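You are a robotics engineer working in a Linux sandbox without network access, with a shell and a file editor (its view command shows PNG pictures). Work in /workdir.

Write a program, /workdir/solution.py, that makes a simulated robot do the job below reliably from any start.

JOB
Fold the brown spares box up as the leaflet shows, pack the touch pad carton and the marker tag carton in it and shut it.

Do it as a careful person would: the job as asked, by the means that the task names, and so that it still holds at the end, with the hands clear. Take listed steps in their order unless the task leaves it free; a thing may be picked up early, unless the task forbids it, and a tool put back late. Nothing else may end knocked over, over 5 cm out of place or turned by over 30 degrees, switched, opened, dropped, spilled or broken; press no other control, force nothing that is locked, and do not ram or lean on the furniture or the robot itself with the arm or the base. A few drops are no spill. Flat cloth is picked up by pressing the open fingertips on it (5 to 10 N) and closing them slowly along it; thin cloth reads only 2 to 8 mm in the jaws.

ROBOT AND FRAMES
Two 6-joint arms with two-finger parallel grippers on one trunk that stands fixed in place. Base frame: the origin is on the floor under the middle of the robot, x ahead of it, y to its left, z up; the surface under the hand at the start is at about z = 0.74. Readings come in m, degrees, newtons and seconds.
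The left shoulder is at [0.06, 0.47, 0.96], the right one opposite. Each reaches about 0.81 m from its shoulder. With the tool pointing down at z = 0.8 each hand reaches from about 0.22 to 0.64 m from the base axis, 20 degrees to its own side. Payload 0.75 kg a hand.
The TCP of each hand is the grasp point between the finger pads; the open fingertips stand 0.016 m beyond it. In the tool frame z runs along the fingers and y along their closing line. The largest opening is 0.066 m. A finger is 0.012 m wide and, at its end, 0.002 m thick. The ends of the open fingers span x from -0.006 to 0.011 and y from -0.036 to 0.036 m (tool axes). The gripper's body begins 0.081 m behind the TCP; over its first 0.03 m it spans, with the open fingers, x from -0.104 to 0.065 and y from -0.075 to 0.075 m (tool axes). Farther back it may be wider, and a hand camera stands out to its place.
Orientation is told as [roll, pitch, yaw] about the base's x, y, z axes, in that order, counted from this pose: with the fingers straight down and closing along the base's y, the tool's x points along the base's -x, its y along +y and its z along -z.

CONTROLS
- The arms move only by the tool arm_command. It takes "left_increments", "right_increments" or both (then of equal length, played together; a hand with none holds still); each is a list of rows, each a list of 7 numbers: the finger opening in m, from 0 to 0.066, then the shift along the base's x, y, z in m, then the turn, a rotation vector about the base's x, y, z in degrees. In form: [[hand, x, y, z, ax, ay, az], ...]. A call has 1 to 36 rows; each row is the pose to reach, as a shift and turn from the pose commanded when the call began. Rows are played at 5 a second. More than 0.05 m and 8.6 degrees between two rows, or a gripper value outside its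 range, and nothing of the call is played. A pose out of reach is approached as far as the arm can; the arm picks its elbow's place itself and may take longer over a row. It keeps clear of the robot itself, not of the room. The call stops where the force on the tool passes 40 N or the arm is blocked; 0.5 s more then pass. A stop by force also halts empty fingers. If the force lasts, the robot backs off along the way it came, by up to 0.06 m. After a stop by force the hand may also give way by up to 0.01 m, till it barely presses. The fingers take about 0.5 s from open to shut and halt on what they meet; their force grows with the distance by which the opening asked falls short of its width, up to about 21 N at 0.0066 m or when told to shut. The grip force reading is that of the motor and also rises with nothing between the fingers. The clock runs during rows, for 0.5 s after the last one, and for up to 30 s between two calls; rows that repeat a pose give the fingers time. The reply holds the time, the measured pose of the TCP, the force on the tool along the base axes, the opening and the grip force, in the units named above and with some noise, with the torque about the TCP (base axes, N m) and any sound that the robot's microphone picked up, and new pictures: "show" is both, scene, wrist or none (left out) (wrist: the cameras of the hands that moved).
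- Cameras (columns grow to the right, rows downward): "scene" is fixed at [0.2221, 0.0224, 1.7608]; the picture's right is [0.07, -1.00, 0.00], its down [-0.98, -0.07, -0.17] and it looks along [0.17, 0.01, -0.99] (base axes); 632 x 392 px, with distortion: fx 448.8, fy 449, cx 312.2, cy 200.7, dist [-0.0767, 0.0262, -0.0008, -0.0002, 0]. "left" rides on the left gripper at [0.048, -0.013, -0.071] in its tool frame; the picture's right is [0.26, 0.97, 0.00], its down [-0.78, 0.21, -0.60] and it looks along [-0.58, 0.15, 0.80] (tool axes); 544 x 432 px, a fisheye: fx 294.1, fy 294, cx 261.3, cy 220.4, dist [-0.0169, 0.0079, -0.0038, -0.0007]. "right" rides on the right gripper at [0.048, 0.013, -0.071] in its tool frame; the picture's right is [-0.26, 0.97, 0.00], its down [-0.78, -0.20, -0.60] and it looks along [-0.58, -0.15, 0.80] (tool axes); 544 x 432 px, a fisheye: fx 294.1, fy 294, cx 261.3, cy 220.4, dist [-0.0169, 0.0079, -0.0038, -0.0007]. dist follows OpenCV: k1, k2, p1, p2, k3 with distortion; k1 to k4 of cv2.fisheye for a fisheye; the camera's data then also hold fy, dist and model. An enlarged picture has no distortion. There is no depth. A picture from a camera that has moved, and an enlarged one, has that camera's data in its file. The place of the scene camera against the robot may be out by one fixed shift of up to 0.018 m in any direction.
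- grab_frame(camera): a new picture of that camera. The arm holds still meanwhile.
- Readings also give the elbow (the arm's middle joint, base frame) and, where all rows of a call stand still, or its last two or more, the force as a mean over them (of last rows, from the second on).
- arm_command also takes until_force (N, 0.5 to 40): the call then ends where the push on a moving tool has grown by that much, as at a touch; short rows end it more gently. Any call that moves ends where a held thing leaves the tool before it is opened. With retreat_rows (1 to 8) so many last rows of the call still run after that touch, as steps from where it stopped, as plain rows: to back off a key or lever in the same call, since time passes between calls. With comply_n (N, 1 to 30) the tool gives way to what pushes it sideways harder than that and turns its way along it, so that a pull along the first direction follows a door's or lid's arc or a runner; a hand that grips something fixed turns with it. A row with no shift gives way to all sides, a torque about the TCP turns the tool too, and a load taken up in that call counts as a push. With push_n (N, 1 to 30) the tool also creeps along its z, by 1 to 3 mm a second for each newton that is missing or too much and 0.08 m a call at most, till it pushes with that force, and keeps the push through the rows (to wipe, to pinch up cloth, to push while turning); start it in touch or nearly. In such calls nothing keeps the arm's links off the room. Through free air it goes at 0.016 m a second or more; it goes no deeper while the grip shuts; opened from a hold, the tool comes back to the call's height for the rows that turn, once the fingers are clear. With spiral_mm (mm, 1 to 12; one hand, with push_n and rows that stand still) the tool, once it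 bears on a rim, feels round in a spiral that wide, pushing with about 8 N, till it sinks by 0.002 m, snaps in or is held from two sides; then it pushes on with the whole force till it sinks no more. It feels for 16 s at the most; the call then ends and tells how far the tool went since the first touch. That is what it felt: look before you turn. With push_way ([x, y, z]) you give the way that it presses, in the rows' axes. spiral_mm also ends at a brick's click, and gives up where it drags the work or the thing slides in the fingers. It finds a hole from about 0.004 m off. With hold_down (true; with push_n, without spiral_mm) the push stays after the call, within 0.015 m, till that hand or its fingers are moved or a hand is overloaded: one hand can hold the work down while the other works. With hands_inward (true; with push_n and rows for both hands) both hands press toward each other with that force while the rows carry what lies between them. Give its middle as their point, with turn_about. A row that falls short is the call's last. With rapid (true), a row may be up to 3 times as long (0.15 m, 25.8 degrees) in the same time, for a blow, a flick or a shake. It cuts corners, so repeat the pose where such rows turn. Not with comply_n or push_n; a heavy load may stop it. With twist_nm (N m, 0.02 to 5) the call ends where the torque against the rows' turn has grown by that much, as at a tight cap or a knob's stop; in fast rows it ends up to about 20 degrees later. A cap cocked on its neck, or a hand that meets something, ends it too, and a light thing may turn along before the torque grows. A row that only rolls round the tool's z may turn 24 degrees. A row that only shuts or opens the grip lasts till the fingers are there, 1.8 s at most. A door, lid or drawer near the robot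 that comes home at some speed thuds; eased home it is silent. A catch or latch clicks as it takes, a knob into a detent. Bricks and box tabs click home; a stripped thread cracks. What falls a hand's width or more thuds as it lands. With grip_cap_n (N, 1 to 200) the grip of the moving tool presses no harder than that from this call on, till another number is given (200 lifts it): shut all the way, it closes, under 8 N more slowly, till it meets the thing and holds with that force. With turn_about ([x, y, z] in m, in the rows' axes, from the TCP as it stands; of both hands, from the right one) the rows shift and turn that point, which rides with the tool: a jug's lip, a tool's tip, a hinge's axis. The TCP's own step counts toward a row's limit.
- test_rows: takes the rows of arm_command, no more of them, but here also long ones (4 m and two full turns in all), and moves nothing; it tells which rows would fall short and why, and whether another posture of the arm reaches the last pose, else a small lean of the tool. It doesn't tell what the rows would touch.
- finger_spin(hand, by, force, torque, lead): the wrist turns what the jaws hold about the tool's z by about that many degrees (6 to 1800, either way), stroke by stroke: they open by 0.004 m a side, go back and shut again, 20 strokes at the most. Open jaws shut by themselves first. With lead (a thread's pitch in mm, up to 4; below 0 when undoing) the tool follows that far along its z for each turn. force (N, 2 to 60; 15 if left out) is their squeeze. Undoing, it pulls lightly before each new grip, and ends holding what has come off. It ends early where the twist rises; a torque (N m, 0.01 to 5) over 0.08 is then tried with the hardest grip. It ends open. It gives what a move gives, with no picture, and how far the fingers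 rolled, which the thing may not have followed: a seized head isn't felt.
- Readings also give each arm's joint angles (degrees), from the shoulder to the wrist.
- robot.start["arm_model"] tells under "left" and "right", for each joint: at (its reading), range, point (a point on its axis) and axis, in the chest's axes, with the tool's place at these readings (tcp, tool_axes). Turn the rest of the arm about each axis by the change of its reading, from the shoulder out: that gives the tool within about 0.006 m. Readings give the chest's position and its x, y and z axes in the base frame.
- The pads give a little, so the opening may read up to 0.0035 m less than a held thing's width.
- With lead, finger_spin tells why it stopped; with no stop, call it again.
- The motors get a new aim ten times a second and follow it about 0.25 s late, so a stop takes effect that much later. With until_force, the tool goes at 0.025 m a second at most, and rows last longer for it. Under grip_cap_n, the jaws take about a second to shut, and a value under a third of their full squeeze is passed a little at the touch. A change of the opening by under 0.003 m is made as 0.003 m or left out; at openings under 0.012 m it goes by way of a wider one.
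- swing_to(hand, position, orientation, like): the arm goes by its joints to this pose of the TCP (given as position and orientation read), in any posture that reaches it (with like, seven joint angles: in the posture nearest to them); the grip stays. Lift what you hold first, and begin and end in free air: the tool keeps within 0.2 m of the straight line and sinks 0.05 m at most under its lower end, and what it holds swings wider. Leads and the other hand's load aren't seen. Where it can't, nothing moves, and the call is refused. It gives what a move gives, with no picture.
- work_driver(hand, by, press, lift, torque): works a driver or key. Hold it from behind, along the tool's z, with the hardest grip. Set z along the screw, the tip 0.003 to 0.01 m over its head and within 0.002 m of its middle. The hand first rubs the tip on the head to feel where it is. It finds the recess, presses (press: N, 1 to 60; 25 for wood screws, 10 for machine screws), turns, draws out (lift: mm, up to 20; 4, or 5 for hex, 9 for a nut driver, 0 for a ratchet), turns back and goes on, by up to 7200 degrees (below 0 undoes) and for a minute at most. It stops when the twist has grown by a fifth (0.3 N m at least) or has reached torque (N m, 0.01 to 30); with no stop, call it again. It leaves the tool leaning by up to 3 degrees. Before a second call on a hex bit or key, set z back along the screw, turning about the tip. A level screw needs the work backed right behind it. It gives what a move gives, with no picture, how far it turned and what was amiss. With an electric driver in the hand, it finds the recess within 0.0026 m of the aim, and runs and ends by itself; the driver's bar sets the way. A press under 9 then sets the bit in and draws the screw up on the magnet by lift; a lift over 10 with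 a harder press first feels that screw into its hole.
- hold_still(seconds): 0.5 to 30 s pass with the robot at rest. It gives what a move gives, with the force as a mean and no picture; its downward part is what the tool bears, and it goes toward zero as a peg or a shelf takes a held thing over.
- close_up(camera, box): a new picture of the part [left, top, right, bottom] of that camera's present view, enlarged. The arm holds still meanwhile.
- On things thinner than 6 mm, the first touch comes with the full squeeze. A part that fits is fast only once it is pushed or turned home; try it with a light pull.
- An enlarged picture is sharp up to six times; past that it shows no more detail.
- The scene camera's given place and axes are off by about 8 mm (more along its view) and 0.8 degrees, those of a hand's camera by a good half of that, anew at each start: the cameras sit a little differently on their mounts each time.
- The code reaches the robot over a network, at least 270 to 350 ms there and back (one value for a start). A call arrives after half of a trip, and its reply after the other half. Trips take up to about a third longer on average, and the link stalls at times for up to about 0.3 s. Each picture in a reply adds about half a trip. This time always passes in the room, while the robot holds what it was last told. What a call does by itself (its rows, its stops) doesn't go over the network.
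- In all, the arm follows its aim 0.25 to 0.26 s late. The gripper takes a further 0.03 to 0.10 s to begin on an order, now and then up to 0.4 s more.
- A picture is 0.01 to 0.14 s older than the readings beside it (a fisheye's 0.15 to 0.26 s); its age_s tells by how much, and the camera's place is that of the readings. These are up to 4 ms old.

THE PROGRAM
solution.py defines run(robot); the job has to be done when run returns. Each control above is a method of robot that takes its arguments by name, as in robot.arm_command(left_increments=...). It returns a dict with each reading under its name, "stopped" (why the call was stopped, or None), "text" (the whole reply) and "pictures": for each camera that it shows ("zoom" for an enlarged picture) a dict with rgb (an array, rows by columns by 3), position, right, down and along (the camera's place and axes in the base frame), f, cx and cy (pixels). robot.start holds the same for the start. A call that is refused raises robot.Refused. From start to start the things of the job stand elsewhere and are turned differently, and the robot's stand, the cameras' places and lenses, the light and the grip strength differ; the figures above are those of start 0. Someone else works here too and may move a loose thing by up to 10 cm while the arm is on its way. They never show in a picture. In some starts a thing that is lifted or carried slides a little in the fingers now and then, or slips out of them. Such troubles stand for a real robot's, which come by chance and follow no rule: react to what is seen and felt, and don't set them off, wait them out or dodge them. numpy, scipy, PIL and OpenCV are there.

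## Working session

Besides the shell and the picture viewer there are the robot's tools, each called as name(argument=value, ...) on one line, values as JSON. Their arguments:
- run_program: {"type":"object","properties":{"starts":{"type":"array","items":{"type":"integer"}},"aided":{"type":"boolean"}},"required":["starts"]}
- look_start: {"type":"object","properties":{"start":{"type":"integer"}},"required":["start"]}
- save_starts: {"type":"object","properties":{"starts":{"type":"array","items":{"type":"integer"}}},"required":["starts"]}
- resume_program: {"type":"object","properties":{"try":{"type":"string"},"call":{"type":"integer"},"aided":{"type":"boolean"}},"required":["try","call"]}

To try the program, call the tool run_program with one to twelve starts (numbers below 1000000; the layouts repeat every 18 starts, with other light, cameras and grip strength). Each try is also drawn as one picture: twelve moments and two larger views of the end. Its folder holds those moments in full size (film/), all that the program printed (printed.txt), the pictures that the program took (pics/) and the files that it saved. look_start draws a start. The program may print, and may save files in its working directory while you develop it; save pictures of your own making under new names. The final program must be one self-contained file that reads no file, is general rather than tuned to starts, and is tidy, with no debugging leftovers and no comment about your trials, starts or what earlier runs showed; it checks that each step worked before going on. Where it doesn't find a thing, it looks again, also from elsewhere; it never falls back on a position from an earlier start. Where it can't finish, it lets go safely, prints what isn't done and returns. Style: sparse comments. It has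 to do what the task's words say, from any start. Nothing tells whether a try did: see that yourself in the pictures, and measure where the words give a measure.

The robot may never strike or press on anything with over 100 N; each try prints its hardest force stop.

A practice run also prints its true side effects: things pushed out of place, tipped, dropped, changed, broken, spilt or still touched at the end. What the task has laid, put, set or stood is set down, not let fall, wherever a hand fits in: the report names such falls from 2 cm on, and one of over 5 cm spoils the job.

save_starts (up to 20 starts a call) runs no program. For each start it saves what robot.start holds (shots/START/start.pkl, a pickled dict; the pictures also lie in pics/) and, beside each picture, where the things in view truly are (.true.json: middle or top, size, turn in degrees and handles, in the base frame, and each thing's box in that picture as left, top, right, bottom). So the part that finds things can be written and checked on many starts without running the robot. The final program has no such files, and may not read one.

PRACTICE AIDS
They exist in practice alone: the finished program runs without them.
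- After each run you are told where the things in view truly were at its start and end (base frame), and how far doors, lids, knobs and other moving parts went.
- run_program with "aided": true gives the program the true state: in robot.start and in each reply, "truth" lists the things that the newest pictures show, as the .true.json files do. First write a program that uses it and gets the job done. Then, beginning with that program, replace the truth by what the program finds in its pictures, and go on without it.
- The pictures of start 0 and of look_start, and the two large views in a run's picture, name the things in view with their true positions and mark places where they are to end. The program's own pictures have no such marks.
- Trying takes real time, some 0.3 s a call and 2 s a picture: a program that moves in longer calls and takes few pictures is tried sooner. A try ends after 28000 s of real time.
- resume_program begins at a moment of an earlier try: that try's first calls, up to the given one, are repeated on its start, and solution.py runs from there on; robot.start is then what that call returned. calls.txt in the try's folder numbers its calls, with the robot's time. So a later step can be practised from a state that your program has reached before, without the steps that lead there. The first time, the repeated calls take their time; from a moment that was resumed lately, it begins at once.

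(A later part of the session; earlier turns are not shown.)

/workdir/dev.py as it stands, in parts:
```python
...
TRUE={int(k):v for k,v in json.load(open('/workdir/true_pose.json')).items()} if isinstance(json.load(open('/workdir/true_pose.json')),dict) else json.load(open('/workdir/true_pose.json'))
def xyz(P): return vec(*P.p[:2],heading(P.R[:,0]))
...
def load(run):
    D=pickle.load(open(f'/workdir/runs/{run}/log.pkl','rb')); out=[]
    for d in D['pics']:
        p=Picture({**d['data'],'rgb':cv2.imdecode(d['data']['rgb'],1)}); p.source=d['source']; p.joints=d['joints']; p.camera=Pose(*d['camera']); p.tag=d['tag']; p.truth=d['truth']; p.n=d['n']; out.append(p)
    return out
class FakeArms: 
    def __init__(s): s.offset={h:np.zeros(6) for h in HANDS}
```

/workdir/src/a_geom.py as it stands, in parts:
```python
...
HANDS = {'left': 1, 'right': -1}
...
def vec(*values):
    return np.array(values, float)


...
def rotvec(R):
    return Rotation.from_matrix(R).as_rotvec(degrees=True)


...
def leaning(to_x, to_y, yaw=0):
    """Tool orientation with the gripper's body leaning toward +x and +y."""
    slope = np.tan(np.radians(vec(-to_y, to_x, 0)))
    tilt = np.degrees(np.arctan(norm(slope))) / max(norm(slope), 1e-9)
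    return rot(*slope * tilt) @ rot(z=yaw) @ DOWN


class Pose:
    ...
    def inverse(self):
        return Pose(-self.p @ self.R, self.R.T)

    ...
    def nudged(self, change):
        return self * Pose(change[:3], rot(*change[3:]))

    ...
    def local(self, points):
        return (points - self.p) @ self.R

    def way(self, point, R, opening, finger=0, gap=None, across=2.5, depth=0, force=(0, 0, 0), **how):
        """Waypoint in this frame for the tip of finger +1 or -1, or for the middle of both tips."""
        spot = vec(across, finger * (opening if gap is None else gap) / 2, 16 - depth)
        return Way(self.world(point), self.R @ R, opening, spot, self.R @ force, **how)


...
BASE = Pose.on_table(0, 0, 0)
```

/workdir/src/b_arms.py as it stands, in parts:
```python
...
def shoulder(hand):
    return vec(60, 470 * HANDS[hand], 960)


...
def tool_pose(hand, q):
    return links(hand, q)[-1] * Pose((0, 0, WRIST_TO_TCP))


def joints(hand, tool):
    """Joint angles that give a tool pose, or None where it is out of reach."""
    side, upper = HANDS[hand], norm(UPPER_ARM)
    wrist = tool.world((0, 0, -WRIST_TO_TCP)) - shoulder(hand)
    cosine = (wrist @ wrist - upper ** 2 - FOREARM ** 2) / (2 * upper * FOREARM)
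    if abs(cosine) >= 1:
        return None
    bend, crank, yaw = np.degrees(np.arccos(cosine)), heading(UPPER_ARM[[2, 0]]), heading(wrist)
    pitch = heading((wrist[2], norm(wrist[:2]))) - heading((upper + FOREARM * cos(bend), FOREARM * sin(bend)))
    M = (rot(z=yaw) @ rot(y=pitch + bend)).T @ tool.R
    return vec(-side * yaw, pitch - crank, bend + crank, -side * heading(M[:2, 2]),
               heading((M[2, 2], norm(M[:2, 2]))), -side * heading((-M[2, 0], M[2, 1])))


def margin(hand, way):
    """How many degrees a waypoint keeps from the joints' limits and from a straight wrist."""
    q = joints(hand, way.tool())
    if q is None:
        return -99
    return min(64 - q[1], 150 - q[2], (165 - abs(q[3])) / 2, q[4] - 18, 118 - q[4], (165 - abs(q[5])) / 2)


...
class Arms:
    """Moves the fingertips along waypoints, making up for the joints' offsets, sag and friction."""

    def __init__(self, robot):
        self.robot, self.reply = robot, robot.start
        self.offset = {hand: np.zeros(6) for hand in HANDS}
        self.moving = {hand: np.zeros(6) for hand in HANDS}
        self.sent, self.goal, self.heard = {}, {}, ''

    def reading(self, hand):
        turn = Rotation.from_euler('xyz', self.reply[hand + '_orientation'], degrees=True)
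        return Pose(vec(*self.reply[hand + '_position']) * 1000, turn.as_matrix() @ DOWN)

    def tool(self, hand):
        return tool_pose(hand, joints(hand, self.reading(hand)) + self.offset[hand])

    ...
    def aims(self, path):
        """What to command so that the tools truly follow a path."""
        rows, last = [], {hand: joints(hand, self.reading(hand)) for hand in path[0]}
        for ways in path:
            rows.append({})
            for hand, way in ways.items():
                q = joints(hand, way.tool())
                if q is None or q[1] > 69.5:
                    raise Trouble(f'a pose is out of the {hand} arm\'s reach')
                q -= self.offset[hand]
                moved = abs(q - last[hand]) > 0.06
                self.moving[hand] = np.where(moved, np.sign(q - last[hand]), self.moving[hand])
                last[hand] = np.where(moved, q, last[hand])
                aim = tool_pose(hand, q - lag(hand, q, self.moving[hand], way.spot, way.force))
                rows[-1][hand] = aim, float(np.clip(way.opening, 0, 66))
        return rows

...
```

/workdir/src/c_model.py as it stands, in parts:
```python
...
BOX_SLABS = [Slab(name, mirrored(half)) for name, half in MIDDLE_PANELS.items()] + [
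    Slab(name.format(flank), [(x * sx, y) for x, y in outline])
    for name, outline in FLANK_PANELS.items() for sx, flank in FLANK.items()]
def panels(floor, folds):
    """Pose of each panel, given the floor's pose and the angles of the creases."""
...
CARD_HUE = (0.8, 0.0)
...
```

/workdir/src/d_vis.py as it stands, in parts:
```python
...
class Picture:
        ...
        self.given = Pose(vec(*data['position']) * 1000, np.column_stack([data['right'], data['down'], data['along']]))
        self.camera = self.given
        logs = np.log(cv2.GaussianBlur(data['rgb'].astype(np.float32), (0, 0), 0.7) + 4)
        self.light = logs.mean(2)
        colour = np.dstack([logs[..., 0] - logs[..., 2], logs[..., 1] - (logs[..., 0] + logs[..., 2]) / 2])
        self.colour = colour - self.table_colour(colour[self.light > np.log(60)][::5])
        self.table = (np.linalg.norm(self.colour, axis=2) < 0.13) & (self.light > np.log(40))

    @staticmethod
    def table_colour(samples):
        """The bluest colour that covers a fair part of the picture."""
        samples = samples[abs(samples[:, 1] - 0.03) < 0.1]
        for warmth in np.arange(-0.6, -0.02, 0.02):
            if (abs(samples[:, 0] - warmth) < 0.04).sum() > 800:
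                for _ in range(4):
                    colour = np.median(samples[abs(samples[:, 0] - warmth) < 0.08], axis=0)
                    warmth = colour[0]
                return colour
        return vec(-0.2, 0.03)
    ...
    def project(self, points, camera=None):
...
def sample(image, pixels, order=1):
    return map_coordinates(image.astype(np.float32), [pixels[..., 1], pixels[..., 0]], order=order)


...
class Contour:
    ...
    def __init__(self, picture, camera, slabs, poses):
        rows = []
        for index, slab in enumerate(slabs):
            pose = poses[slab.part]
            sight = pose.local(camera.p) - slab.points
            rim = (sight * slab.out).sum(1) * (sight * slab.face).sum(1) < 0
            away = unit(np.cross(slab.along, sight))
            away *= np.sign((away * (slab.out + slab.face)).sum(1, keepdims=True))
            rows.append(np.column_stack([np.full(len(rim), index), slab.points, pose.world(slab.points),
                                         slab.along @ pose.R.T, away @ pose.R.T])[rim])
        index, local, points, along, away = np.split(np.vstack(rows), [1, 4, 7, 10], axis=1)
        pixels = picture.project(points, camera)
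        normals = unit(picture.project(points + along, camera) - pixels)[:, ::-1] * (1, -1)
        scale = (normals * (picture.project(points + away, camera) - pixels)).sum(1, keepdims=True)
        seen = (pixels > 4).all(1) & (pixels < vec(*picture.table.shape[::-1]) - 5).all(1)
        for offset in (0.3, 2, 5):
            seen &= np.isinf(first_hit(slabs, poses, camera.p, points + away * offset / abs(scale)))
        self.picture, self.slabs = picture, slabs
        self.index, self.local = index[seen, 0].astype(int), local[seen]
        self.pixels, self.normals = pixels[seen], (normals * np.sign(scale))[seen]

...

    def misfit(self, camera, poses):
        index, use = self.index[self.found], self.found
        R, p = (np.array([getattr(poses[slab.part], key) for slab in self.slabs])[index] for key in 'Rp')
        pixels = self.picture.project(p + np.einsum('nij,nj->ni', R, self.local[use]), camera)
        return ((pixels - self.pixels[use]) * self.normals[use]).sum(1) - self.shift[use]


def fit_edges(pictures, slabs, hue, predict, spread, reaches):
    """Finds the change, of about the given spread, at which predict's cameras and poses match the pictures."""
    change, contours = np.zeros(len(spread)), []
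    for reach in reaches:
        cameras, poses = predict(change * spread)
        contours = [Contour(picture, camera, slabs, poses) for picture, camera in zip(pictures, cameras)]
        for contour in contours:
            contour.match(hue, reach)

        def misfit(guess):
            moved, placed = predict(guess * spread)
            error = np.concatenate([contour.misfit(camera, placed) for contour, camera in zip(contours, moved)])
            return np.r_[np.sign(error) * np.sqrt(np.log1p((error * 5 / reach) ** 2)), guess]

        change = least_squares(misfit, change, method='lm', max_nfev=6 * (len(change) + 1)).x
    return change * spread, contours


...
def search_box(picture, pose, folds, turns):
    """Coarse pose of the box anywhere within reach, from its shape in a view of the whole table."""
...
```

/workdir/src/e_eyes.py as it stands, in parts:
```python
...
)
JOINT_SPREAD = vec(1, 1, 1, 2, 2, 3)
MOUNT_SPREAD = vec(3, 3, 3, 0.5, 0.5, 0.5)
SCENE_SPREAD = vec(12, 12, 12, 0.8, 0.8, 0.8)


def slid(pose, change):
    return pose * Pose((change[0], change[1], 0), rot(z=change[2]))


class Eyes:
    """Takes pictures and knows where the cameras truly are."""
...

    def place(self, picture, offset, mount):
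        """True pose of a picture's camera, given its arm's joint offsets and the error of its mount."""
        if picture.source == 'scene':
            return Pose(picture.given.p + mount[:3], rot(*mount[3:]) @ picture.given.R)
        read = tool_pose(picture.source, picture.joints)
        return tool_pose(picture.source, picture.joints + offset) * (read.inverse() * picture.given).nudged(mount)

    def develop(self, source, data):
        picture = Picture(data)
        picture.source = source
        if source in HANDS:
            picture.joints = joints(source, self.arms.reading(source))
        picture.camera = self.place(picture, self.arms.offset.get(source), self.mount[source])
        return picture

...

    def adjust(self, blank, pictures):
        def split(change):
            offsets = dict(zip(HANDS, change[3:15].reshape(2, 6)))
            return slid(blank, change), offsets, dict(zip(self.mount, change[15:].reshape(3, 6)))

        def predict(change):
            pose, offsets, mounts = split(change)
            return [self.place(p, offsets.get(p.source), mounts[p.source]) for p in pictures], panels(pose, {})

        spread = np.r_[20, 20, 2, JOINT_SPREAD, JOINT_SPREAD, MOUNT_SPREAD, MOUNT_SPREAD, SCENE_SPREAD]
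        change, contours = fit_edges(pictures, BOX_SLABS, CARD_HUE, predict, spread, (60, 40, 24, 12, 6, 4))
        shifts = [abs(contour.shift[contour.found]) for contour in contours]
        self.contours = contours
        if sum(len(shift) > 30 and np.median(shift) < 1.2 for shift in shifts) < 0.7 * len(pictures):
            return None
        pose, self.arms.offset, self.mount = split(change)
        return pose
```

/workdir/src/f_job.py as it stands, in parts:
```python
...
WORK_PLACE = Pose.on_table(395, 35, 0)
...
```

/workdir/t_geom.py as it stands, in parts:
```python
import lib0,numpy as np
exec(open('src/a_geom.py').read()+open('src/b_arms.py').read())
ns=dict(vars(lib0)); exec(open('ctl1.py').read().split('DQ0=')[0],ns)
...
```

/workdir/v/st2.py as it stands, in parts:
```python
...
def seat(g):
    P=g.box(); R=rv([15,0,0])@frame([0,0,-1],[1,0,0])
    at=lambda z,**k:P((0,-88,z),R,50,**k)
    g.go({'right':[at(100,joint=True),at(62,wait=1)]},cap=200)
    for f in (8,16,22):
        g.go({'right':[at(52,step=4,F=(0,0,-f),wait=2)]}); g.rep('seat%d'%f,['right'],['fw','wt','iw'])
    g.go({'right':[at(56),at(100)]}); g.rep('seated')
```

```bash
cd /workdir && python - <<'E'
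s=open('src/b_arms.py').read()
s=s.replace('''def joints(hand, tool):''','''def stand(hand, error):
    """Where an arm truly stands, from the shift and tilt that follow the six joint offsets in its error."""
    return Pose(shoulder(hand)).nudged(np.r_[error[6:], 0]) * Pose(-shoulder(hand))


def true_tool(hand, q, error):
    return stand(hand, error) * tool_pose(hand, q + error[:6])


def joints(hand, tool):''')
s=s.replace("self.offset = {hand: np.zeros(6) for hand in HANDS}","self.error = {hand: np.zeros(11) for hand in HANDS}")
s=s.replace("return tool_pose(hand, joints(hand, self.reading(hand)) + self.offset[hand])","return true_tool(hand, joints(hand, self.reading(hand)), self.error[hand])")
s=s.replace('''                q = joints(hand, way.tool())
                if q is None or q[1] > 69.5:''','''                q = joints(hand, stand(hand, self.error[hand]).inverse() * way.tool())
                if q is None or q[1] > 69.5:''').replace("q -= self.offset[hand]","q -= self.error[hand][:6]")
s=s.replace("making up for the joints' offsets, sag and friction","making up for the arms' errors, sag and friction")
open('src/b_arms.py','w').write(s)
s=open('src/d_vis.py').read()
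s=s.replace('''    def misfit(self, camera, poses):
        index, use = self.index[self.found], self.found
        R, p = (np.array([getattr(poses[slab.part], key) for slab in self.slabs])[index] for key in 'Rp')
        pixels = self.picture.project(p + np.einsum('nij,nj->ni', R, self.local[use]), camera)
''','''    def misfit(self, camera, turns, shifts):
        """Pixels by which the outline misses the steps found, with each slab turned and shifted as given."""
        index, use = self.index[self.found], self.found
        pixels = self.picture.project(shifts[index] + np.einsum('nij,nj->ni', turns[index], self.local[use]), camera)
''').replace("self.picture, self.slabs = picture, slabs","self.picture = picture")
s=s.replace("def fit_edges(pictures, slabs, hue, predict, spread, reaches):","def fit_edges(pictures, slabs, hue, predict, spread, reaches, further=lambda change: ()):")
s=s.replace('''            error = np.concatenate([contour.misfit(camera, placed) for contour, camera in zip(contours, moved)])
            return np.r_[np.sign(error) * np.sqrt(np.log1p((error * 5 / reach) ** 2)), guess]
''','''            turns, shifts = (np.array([getattr(placed[slab.part], key) for slab in slabs]) for key in 'Rp')
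            error = np.concatenate([contour.misfit(camera, turns, shifts) for contour, camera in zip(contours, moved)])
            return np.r_[np.sign(error) * np.sqrt(np.log1p((error * 4 / reach) ** 2)), guess, further(guess * spread)]
''').replace("max_nfev=6 * (len(change) + 1)","max_nfev=4 * (len(change) + 1)")
open('src/d_vis.py','w').write(s)
s=open('src/e_eyes.py').read()
s=s.replace("JOINT_SPREAD = vec(1, 1, 1, 2, 2, 3)","ARM_SPREAD = vec(1, 1, 1, 2, 2, 3, 3, 3, 3, 0.3, 0.3)")
s=s.replace('''def slid(''','''FINGER_CORNERS = np.array([(8.5, -33, 16), (8.5, 33, 16)])


def finger_corners(pictures):
    """Pixels of the open fingertips' inner corners, which stay dark in all pictures of a hand."""
    first, corners = pictures[0], []
    light = np.exp(np.max([picture.light for picture in pictures], axis=0))
    for inward, guess in zip((0.4, -0.4), first.project(FINGER_CORNERS, first.seat)):
        window = guess + np.dstack(np.meshgrid(*[np.arange(-32, 32, 0.25)] * 2))
        level = sample(light, window)
        dark = window[level < np.percentile(level, 5) * 0.55 + np.percentile(level, 70) * 0.45]
        corners.append(dark[np.argmax(dark @ (inward, -1))])
    return np.array(corners)


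def slid(''').replace("SCENE_SPREAD = vec(12, 12, 12, 0.8, 0.8, 0.8)\n\n\n","SCENE_SPREAD = vec(12, 12, 12, 0.8, 0.8, 0.8)\n")
s=s.replace('''def place(self, picture, offset, mount):
        """True pose of a picture's camera, given its arm's joint offsets and the error of its mount."""''','''@staticmethod
    def place(picture, error, mount):
        """True pose of a picture's camera, given the errors of its arm and of its mount."""''')
s=s.replace('''        read = tool_pose(picture.source, picture.joints)
        return tool_pose(picture.source, picture.joints + offset) * (read.inverse() * picture.given).nudged(mount)
''','''        return true_tool(picture.source, picture.joints, error) * picture.seat.nudged(mount)
''')
s=s.replace('''self.arms.reading(source))
''','''self.arms.reading(source))
            picture.seat = self.arms.reading(source).inverse() * picture.given
''').replace("self.arms.offset.get(source)","self.arms.error.get(source)")
a=s.index("    def adjust(")
s=s[:a]+'''    def adjust(self, blank, pictures):
        views = {hand: [picture for picture in pictures if picture.source == hand] for hand in HANDS}
        corners = {hand: finger_corners(own) for hand, own in views.items()}

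        def split(change):
            errors = dict(zip(HANDS, change[3:25].reshape(2, 11)))
            return slid(blank, change), errors, dict(zip(self.mount, change[25:].reshape(3, 6)))

        def predict(change):
            pose, errors, mounts = split(change)
            return [self.place(p, errors.get(p.source), mounts[p.source]) for p in pictures], panels(pose, {})

        def fingers(change):
            mounts = split(change)[2]
            return FW * np.tanh(np.ravel([own[0].project(FINGER_CORNERS, own[0].seat.nudged(mounts[hand])) - corners[hand]
                                          for hand, own in views.items()]) / 15) * 15

        spread = np.r_[20, 20, 2, ARM_SPREAD, ARM_SPREAD, MOUNT_SPREAD, MOUNT_SPREAD, SCENE_SPREAD]
        change, contours = fit_edges(pictures, BOX_SLABS, CARD_HUE, predict, spread, (60, 36, 18, 8, 4, 3), fingers)
        shifts = [abs(contour.shift[contour.found]) for contour in contours]
        self.contours = contours
        if sum(len(shift) > 30 and np.median(shift) < 1.2 for shift in shifts) < 0.7 * len(pictures):
            return None
        pose, self.arms.error, self.mount = split(change)
        return pose


'''
open('src/e_eyes.py','w').write(s)
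s=open('dev.py').read()
s=s.replace("p.n=d['n']; out.append(p)","p.n=d['n']; p.seat=None if p.joints is None else tool_pose(p.source,p.joints).inverse()*p.given; out.append(p)").replace("s.offset={h:np.zeros(6)","s.error={h:np.zeros(11)")
open('dev.py','w').write(s)
E
cat > t5.py <<'E'
exec(open('dev.py').read())
for run in ('039_start0','039_start14','039_start7'):
  P=load(run); b=search_box(P[0],WORK_PLACE,{},range(-180,180,3)); res=[]
  for FW in (1e-3,2):
    e=Eyes(None,FakeArms()); t=time.time(); B=e.adjust(b,P[1:]); tr=TRUE[int(run[9:])]
    print(run,FW,'%.0fs'%(time.time()-t),xyz(B)-vec(tr[0]*1e3,tr[1]*1e3,tr[2]),'med %.3f'%np.mean(np.concatenate([np.minimum(abs(c.shift[c.found]),1) for c in e.contours]))); tips=[]
    for h in HANDS:
        ps=[p for p in P if p.source==h]; print('  ',h,(ps[0].project(FINGER_CORNERS,ps[0].seat.nudged(e.mount[h]))-finger_corners(ps)).ravel(),e.arms.error[h],e.mount[h])
        for x,y,a,bb,yaw in ((470,100,0,0,90),(310,-30,0,20,90),(480,130,0,20,-90)):
            T=B.inverse()*true_tool(h,joints(h,BASE.way((x,y*HANDS[h],10),leaning(a,bb*HANDS[h],yaw),0).tool()),e.arms.error[h]); tips.append(T*Pose((0,0,16)))
    res.append(tips)
  print(np.array([np.r_[a.p-b.p,rotvec(a.R@b.R.T)] for a,b in zip(*res)]))
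E
python t5.py
```

```text
039_start0 0.001 12s [-0.2  1.9  0.2] med 0.223
   left [-1.9  2.1 -2.1 -0.8] [-0.1  0.4  0.5 -0.5  0.3 -0.2  1.5 -0.8  1.9  0.  -0.6] [-1.4  0.6 -0.1 -0.  -0.   0. ]
   right [ 0.5 -0.1 -1.2  0.7] [ 0.4  0.1  0.2 -0.9 -0.7 -1.5 -0.3  0.1  0.6  0.  -0.1] [ 2.8  0.2  0.5  0.1 -0.2 -0.2]
039_start0 2 11s [-0.2  2.   0.2] med 0.228
   left [-0.8  0.5 -1.6 -0. ] [-0.1  0.4  0.5 -0.5  0.2 -0.9  1.5 -0.6  2.   0.  -0.6] [-2.4  0.7  0.   0.   0.5 -0.6]
   right [ 0.6 -0.1 -0.8  0.4] [ 0.4  0.1  0.2 -0.9 -0.7 -1.6 -0.3 -0.1  0.7  0.1 -0.1] [ 2.8  0.3  0.6  0.1 -0.2 -0.2]
[[ 0.1 -0.  -0.1  0.  -0.   0.8]
 [ 0.1 -0.1 -0.   0.   0.3  0.7]
 [ 0.  -0.  -0.1  0.   0.3  0.7]
 [ 0.1  0.  -0.  -0.   0.  -0.1]
 [ 0.1  0.  -0.1 -0.   0.  -0.1]
 [ 0.1  0.  -0.  -0.   0.  -0.1]]
039_start14 0.001 9s [-1.2  2.5  0.2] med 0.162
   left [1.9 0.7 2.9 1.9] [-0.6 -0.1  0.1  0.4  0.5 -0.8  0.2  2.   1.  -0.2  0.2] [ 2.1 -2.   7.1  0.2  0.5  0.2]
   right [-4.6  0.3 -6.2  1. ] [-0.3  0.1  0.3  1.1 -0.7  0.2 -0.5 -1.  -3.4  0.4 -0.5] [ 0.5 -0.2  7.7  0.2 -0.1 -0. ]
039_start14 2 9s [-1.4  2.2  0.2] med 0.223
   left [0.8 0.1 1.5 0.3] [-0.5 -0.1  0.   0.4  0.5 -0.5  0.2  2.2  0.5 -0.2  0.2] [ 2.9 -1.6  6.8  0.2  0.2  0.4]
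   right [-1.8 -0.2 -2.9  0.5] [-0.3  0.2  0.3  1.1 -0.8  0.2 -0.4 -1.1 -4.2  0.5 -0.6] [-0.8  0.1  7.9  0.3 -0.   0. ]
[[ 0.1 -0.2  0.5  0.   0.  -0.3]
 [ 0.1 -0.3  0.6 -0.1 -0.  -0.3]
 [ 0.1 -0.1  0.4 -0.1 -0.  -0.3]
 [-0.5  0.1  0.4  0.   0.1 -0.1]
 [-0.4  0.2  0.3  0.1  0.1 -0.1]
 [-0.6  0.   0.5 -0.   0.1 -0.1]]
039_start7 0.001 12s [-0.   3.7  0.5] med 0.222
   left [-1.1  2.6 -2.3  1.1] [-0.9 -0.3  0.3  1.4  1.8 -0.   2.8  1.3  0.5 -0.1  0.1] [ 1.2 -6.2 -1.6 -0.2  0.   0.2]
   right [ 1.2 -2.6 -0.2 -0.1] [ 1.1  0.4  0.2 -1.9 -1.4 -2.5 -1.1 -0.5 -0.2 -0.  -0.6] [ 1.9 -0.6  3.2  0.  -0.1 -0.2]
039_start7 2 9s [-0.1  3.7  0.5] med 0.236
   left [-0.3  1.2 -1.9  0.7] [-0.8 -0.2  0.3  1.4  1.8 -0.3  2.8  1.4  0.4 -0.1  0.1] [ 0.7 -5.8 -1.6 -0.1  0.3 -0.1]
   right [ 0.7 -0.7 -0.4  0. ] [ 1.1  0.4  0.2 -1.9 -1.4 -3.1 -1.1 -0.6  0.4 -0.  -0.6] [ 2.5 -1.1  3.6  0.  -0.5  0.3]
[[ 0.1  0.   0.2  0.   0.   0.3]
 [ 0.1  0.   0.2 -0.   0.1  0.3]
 [ 0.1  0.   0.1 -0.   0.1  0.3]
 [ 0.   0.  -0.5  0.  -0.  -0.6]
 [ 0.1  0.1 -0.6 -0.   0.2 -0.5]
 [ 0.   0.1 -0.5 -0.   0.2 -0.5]]
```

```bash
cd /workdir && python - <<'E'
s=open('src/b_arms.py').read()
s=s.replace('''    """Where an arm truly stands, from the shift and tilt that follow the six joint offsets in its error."""
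    return Pose(shoulder(hand)).nudged(np.r_[error[6:], 0]) * Pose(-shoulder(hand))


def true_tool(hand, q, error):
    return stand(hand, error) * tool_pose(hand, q + error[:6])
''','''    return Pose(shoulder(hand)).nudged(np.r_[error[6:11], 0]) * Pose(-shoulder(hand))


def true_tool(hand, q, error):
    """An arm's error holds six joint offsets, the shift and tilt of its stand and the shift of its fingers."""
    return stand(hand, error) * tool_pose(hand, q + error[:6]) * Pose(error[11:])
''').replace("np.zeros(11)","np.zeros(14)")
s=s.replace('''                q = joints(hand, stand(hand, self.error[hand]).inverse() * way.tool())
''','''                error = self.error[hand]
                q = joints(hand, stand(hand, error).inverse() * way.tool() * Pose(-error[11:]))
''').replace("q -= self.error[hand][:6]","q -= error[:6]")
open('src/b_arms.py','w').write(s)
s=open('src/e_eyes.py').read()
s=s.replace("3, 3, 3, 0.3, 0.3)","3, 3, 3, 0.3, 0.3, 1, 1, 1)").replace("change[3:25].reshape(2, 11)","change[3:31].reshape(2, 14)").replace("change[25:]","change[31:]")
s=s.replace('''            return FW * np.tanh(np.ravel([own[0].project(FINGER_CORNERS, own[0].seat.nudged(mounts[hand])) - corners[hand]
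                                          for hand, own in views.items()]) / 15) * 15
''','''            return np.ravel([own[0].project(FINGER_CORNERS, own[0].seat.nudged(mounts[hand])) - corners[hand]
                             for hand, own in views.items()])
''').replace("(8.5, -33, 16), (8.5, 33, 16)","(8.5, -33.1, 16), (8.5, 33.1, 16)")
open('src/e_eyes.py','w').write(s)
E
sed -i 's/np.zeros(11)/np.zeros(14)/' dev.py; sed -i 's/for FW in (1e-3,2)/for FW in (2,)/; $d' t5.py; python t5.py
```

```text
039_start0 2 12s [-0.2  1.9  0.2] med 0.223
   left [-0.2  0.7 -0.1 -0.6] [-0.1  0.4  0.5 -0.5  0.3 -0.6  1.5 -0.8  1.9  0.  -0.6  0.4  0.6 -0.1] [-2.5  0.7  0.1 -0.   0.3 -0.3]
   right [ 0.3 -0.2 -0.2  0.2] [ 0.4  0.1  0.2 -0.9 -0.7 -1.6 -0.3  0.   0.6  0.  -0.1  0.2  0.3 -0.4] [ 2.7  0.2  0.9  0.1 -0.3 -0.2]
039_start14 2 10s [-1.2  2.5  0.2] med 0.162
   left [ 0.2 -0.1  0.2  0.2] [-0.6 -0.1  0.1  0.4  0.5 -0.7  0.2  2.   1.  -0.2  0.2 -0.2 -0.8  0.8] [ 3.  -1.5  6.4  0.2  0.4  0.3]
   right [-0.  -0.3 -0.6  0.4] [-0.3  0.1  0.3  1.1 -0.8  0.  -0.5 -1.  -3.4  0.4 -0.5 -0.3  1.7  0.2] [-1.1  0.1  7.7  0.2 -0.2  0.1]
039_start7 2 14s [-0.   3.7  0.5] med 0.222
   left [-0.1  0.2 -0.1 -0.3] [-0.9 -0.3  0.3  1.4  1.8 -0.2  2.8  1.3  0.5 -0.1  0.1  0.8  0.5  0.1] [ 0.4 -5.6 -1.3 -0.2  0.1  0.1]
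   right [ 0.3 -0.6 -0.2  0.4] [ 1.1  0.4  0.2 -1.9 -1.4 -2.8 -1.1 -0.5 -0.1 -0.  -0.6 -0.1 -0.3 -0.5] [ 2.5 -1.1  3.5  0.  -0.3  0.1]
```

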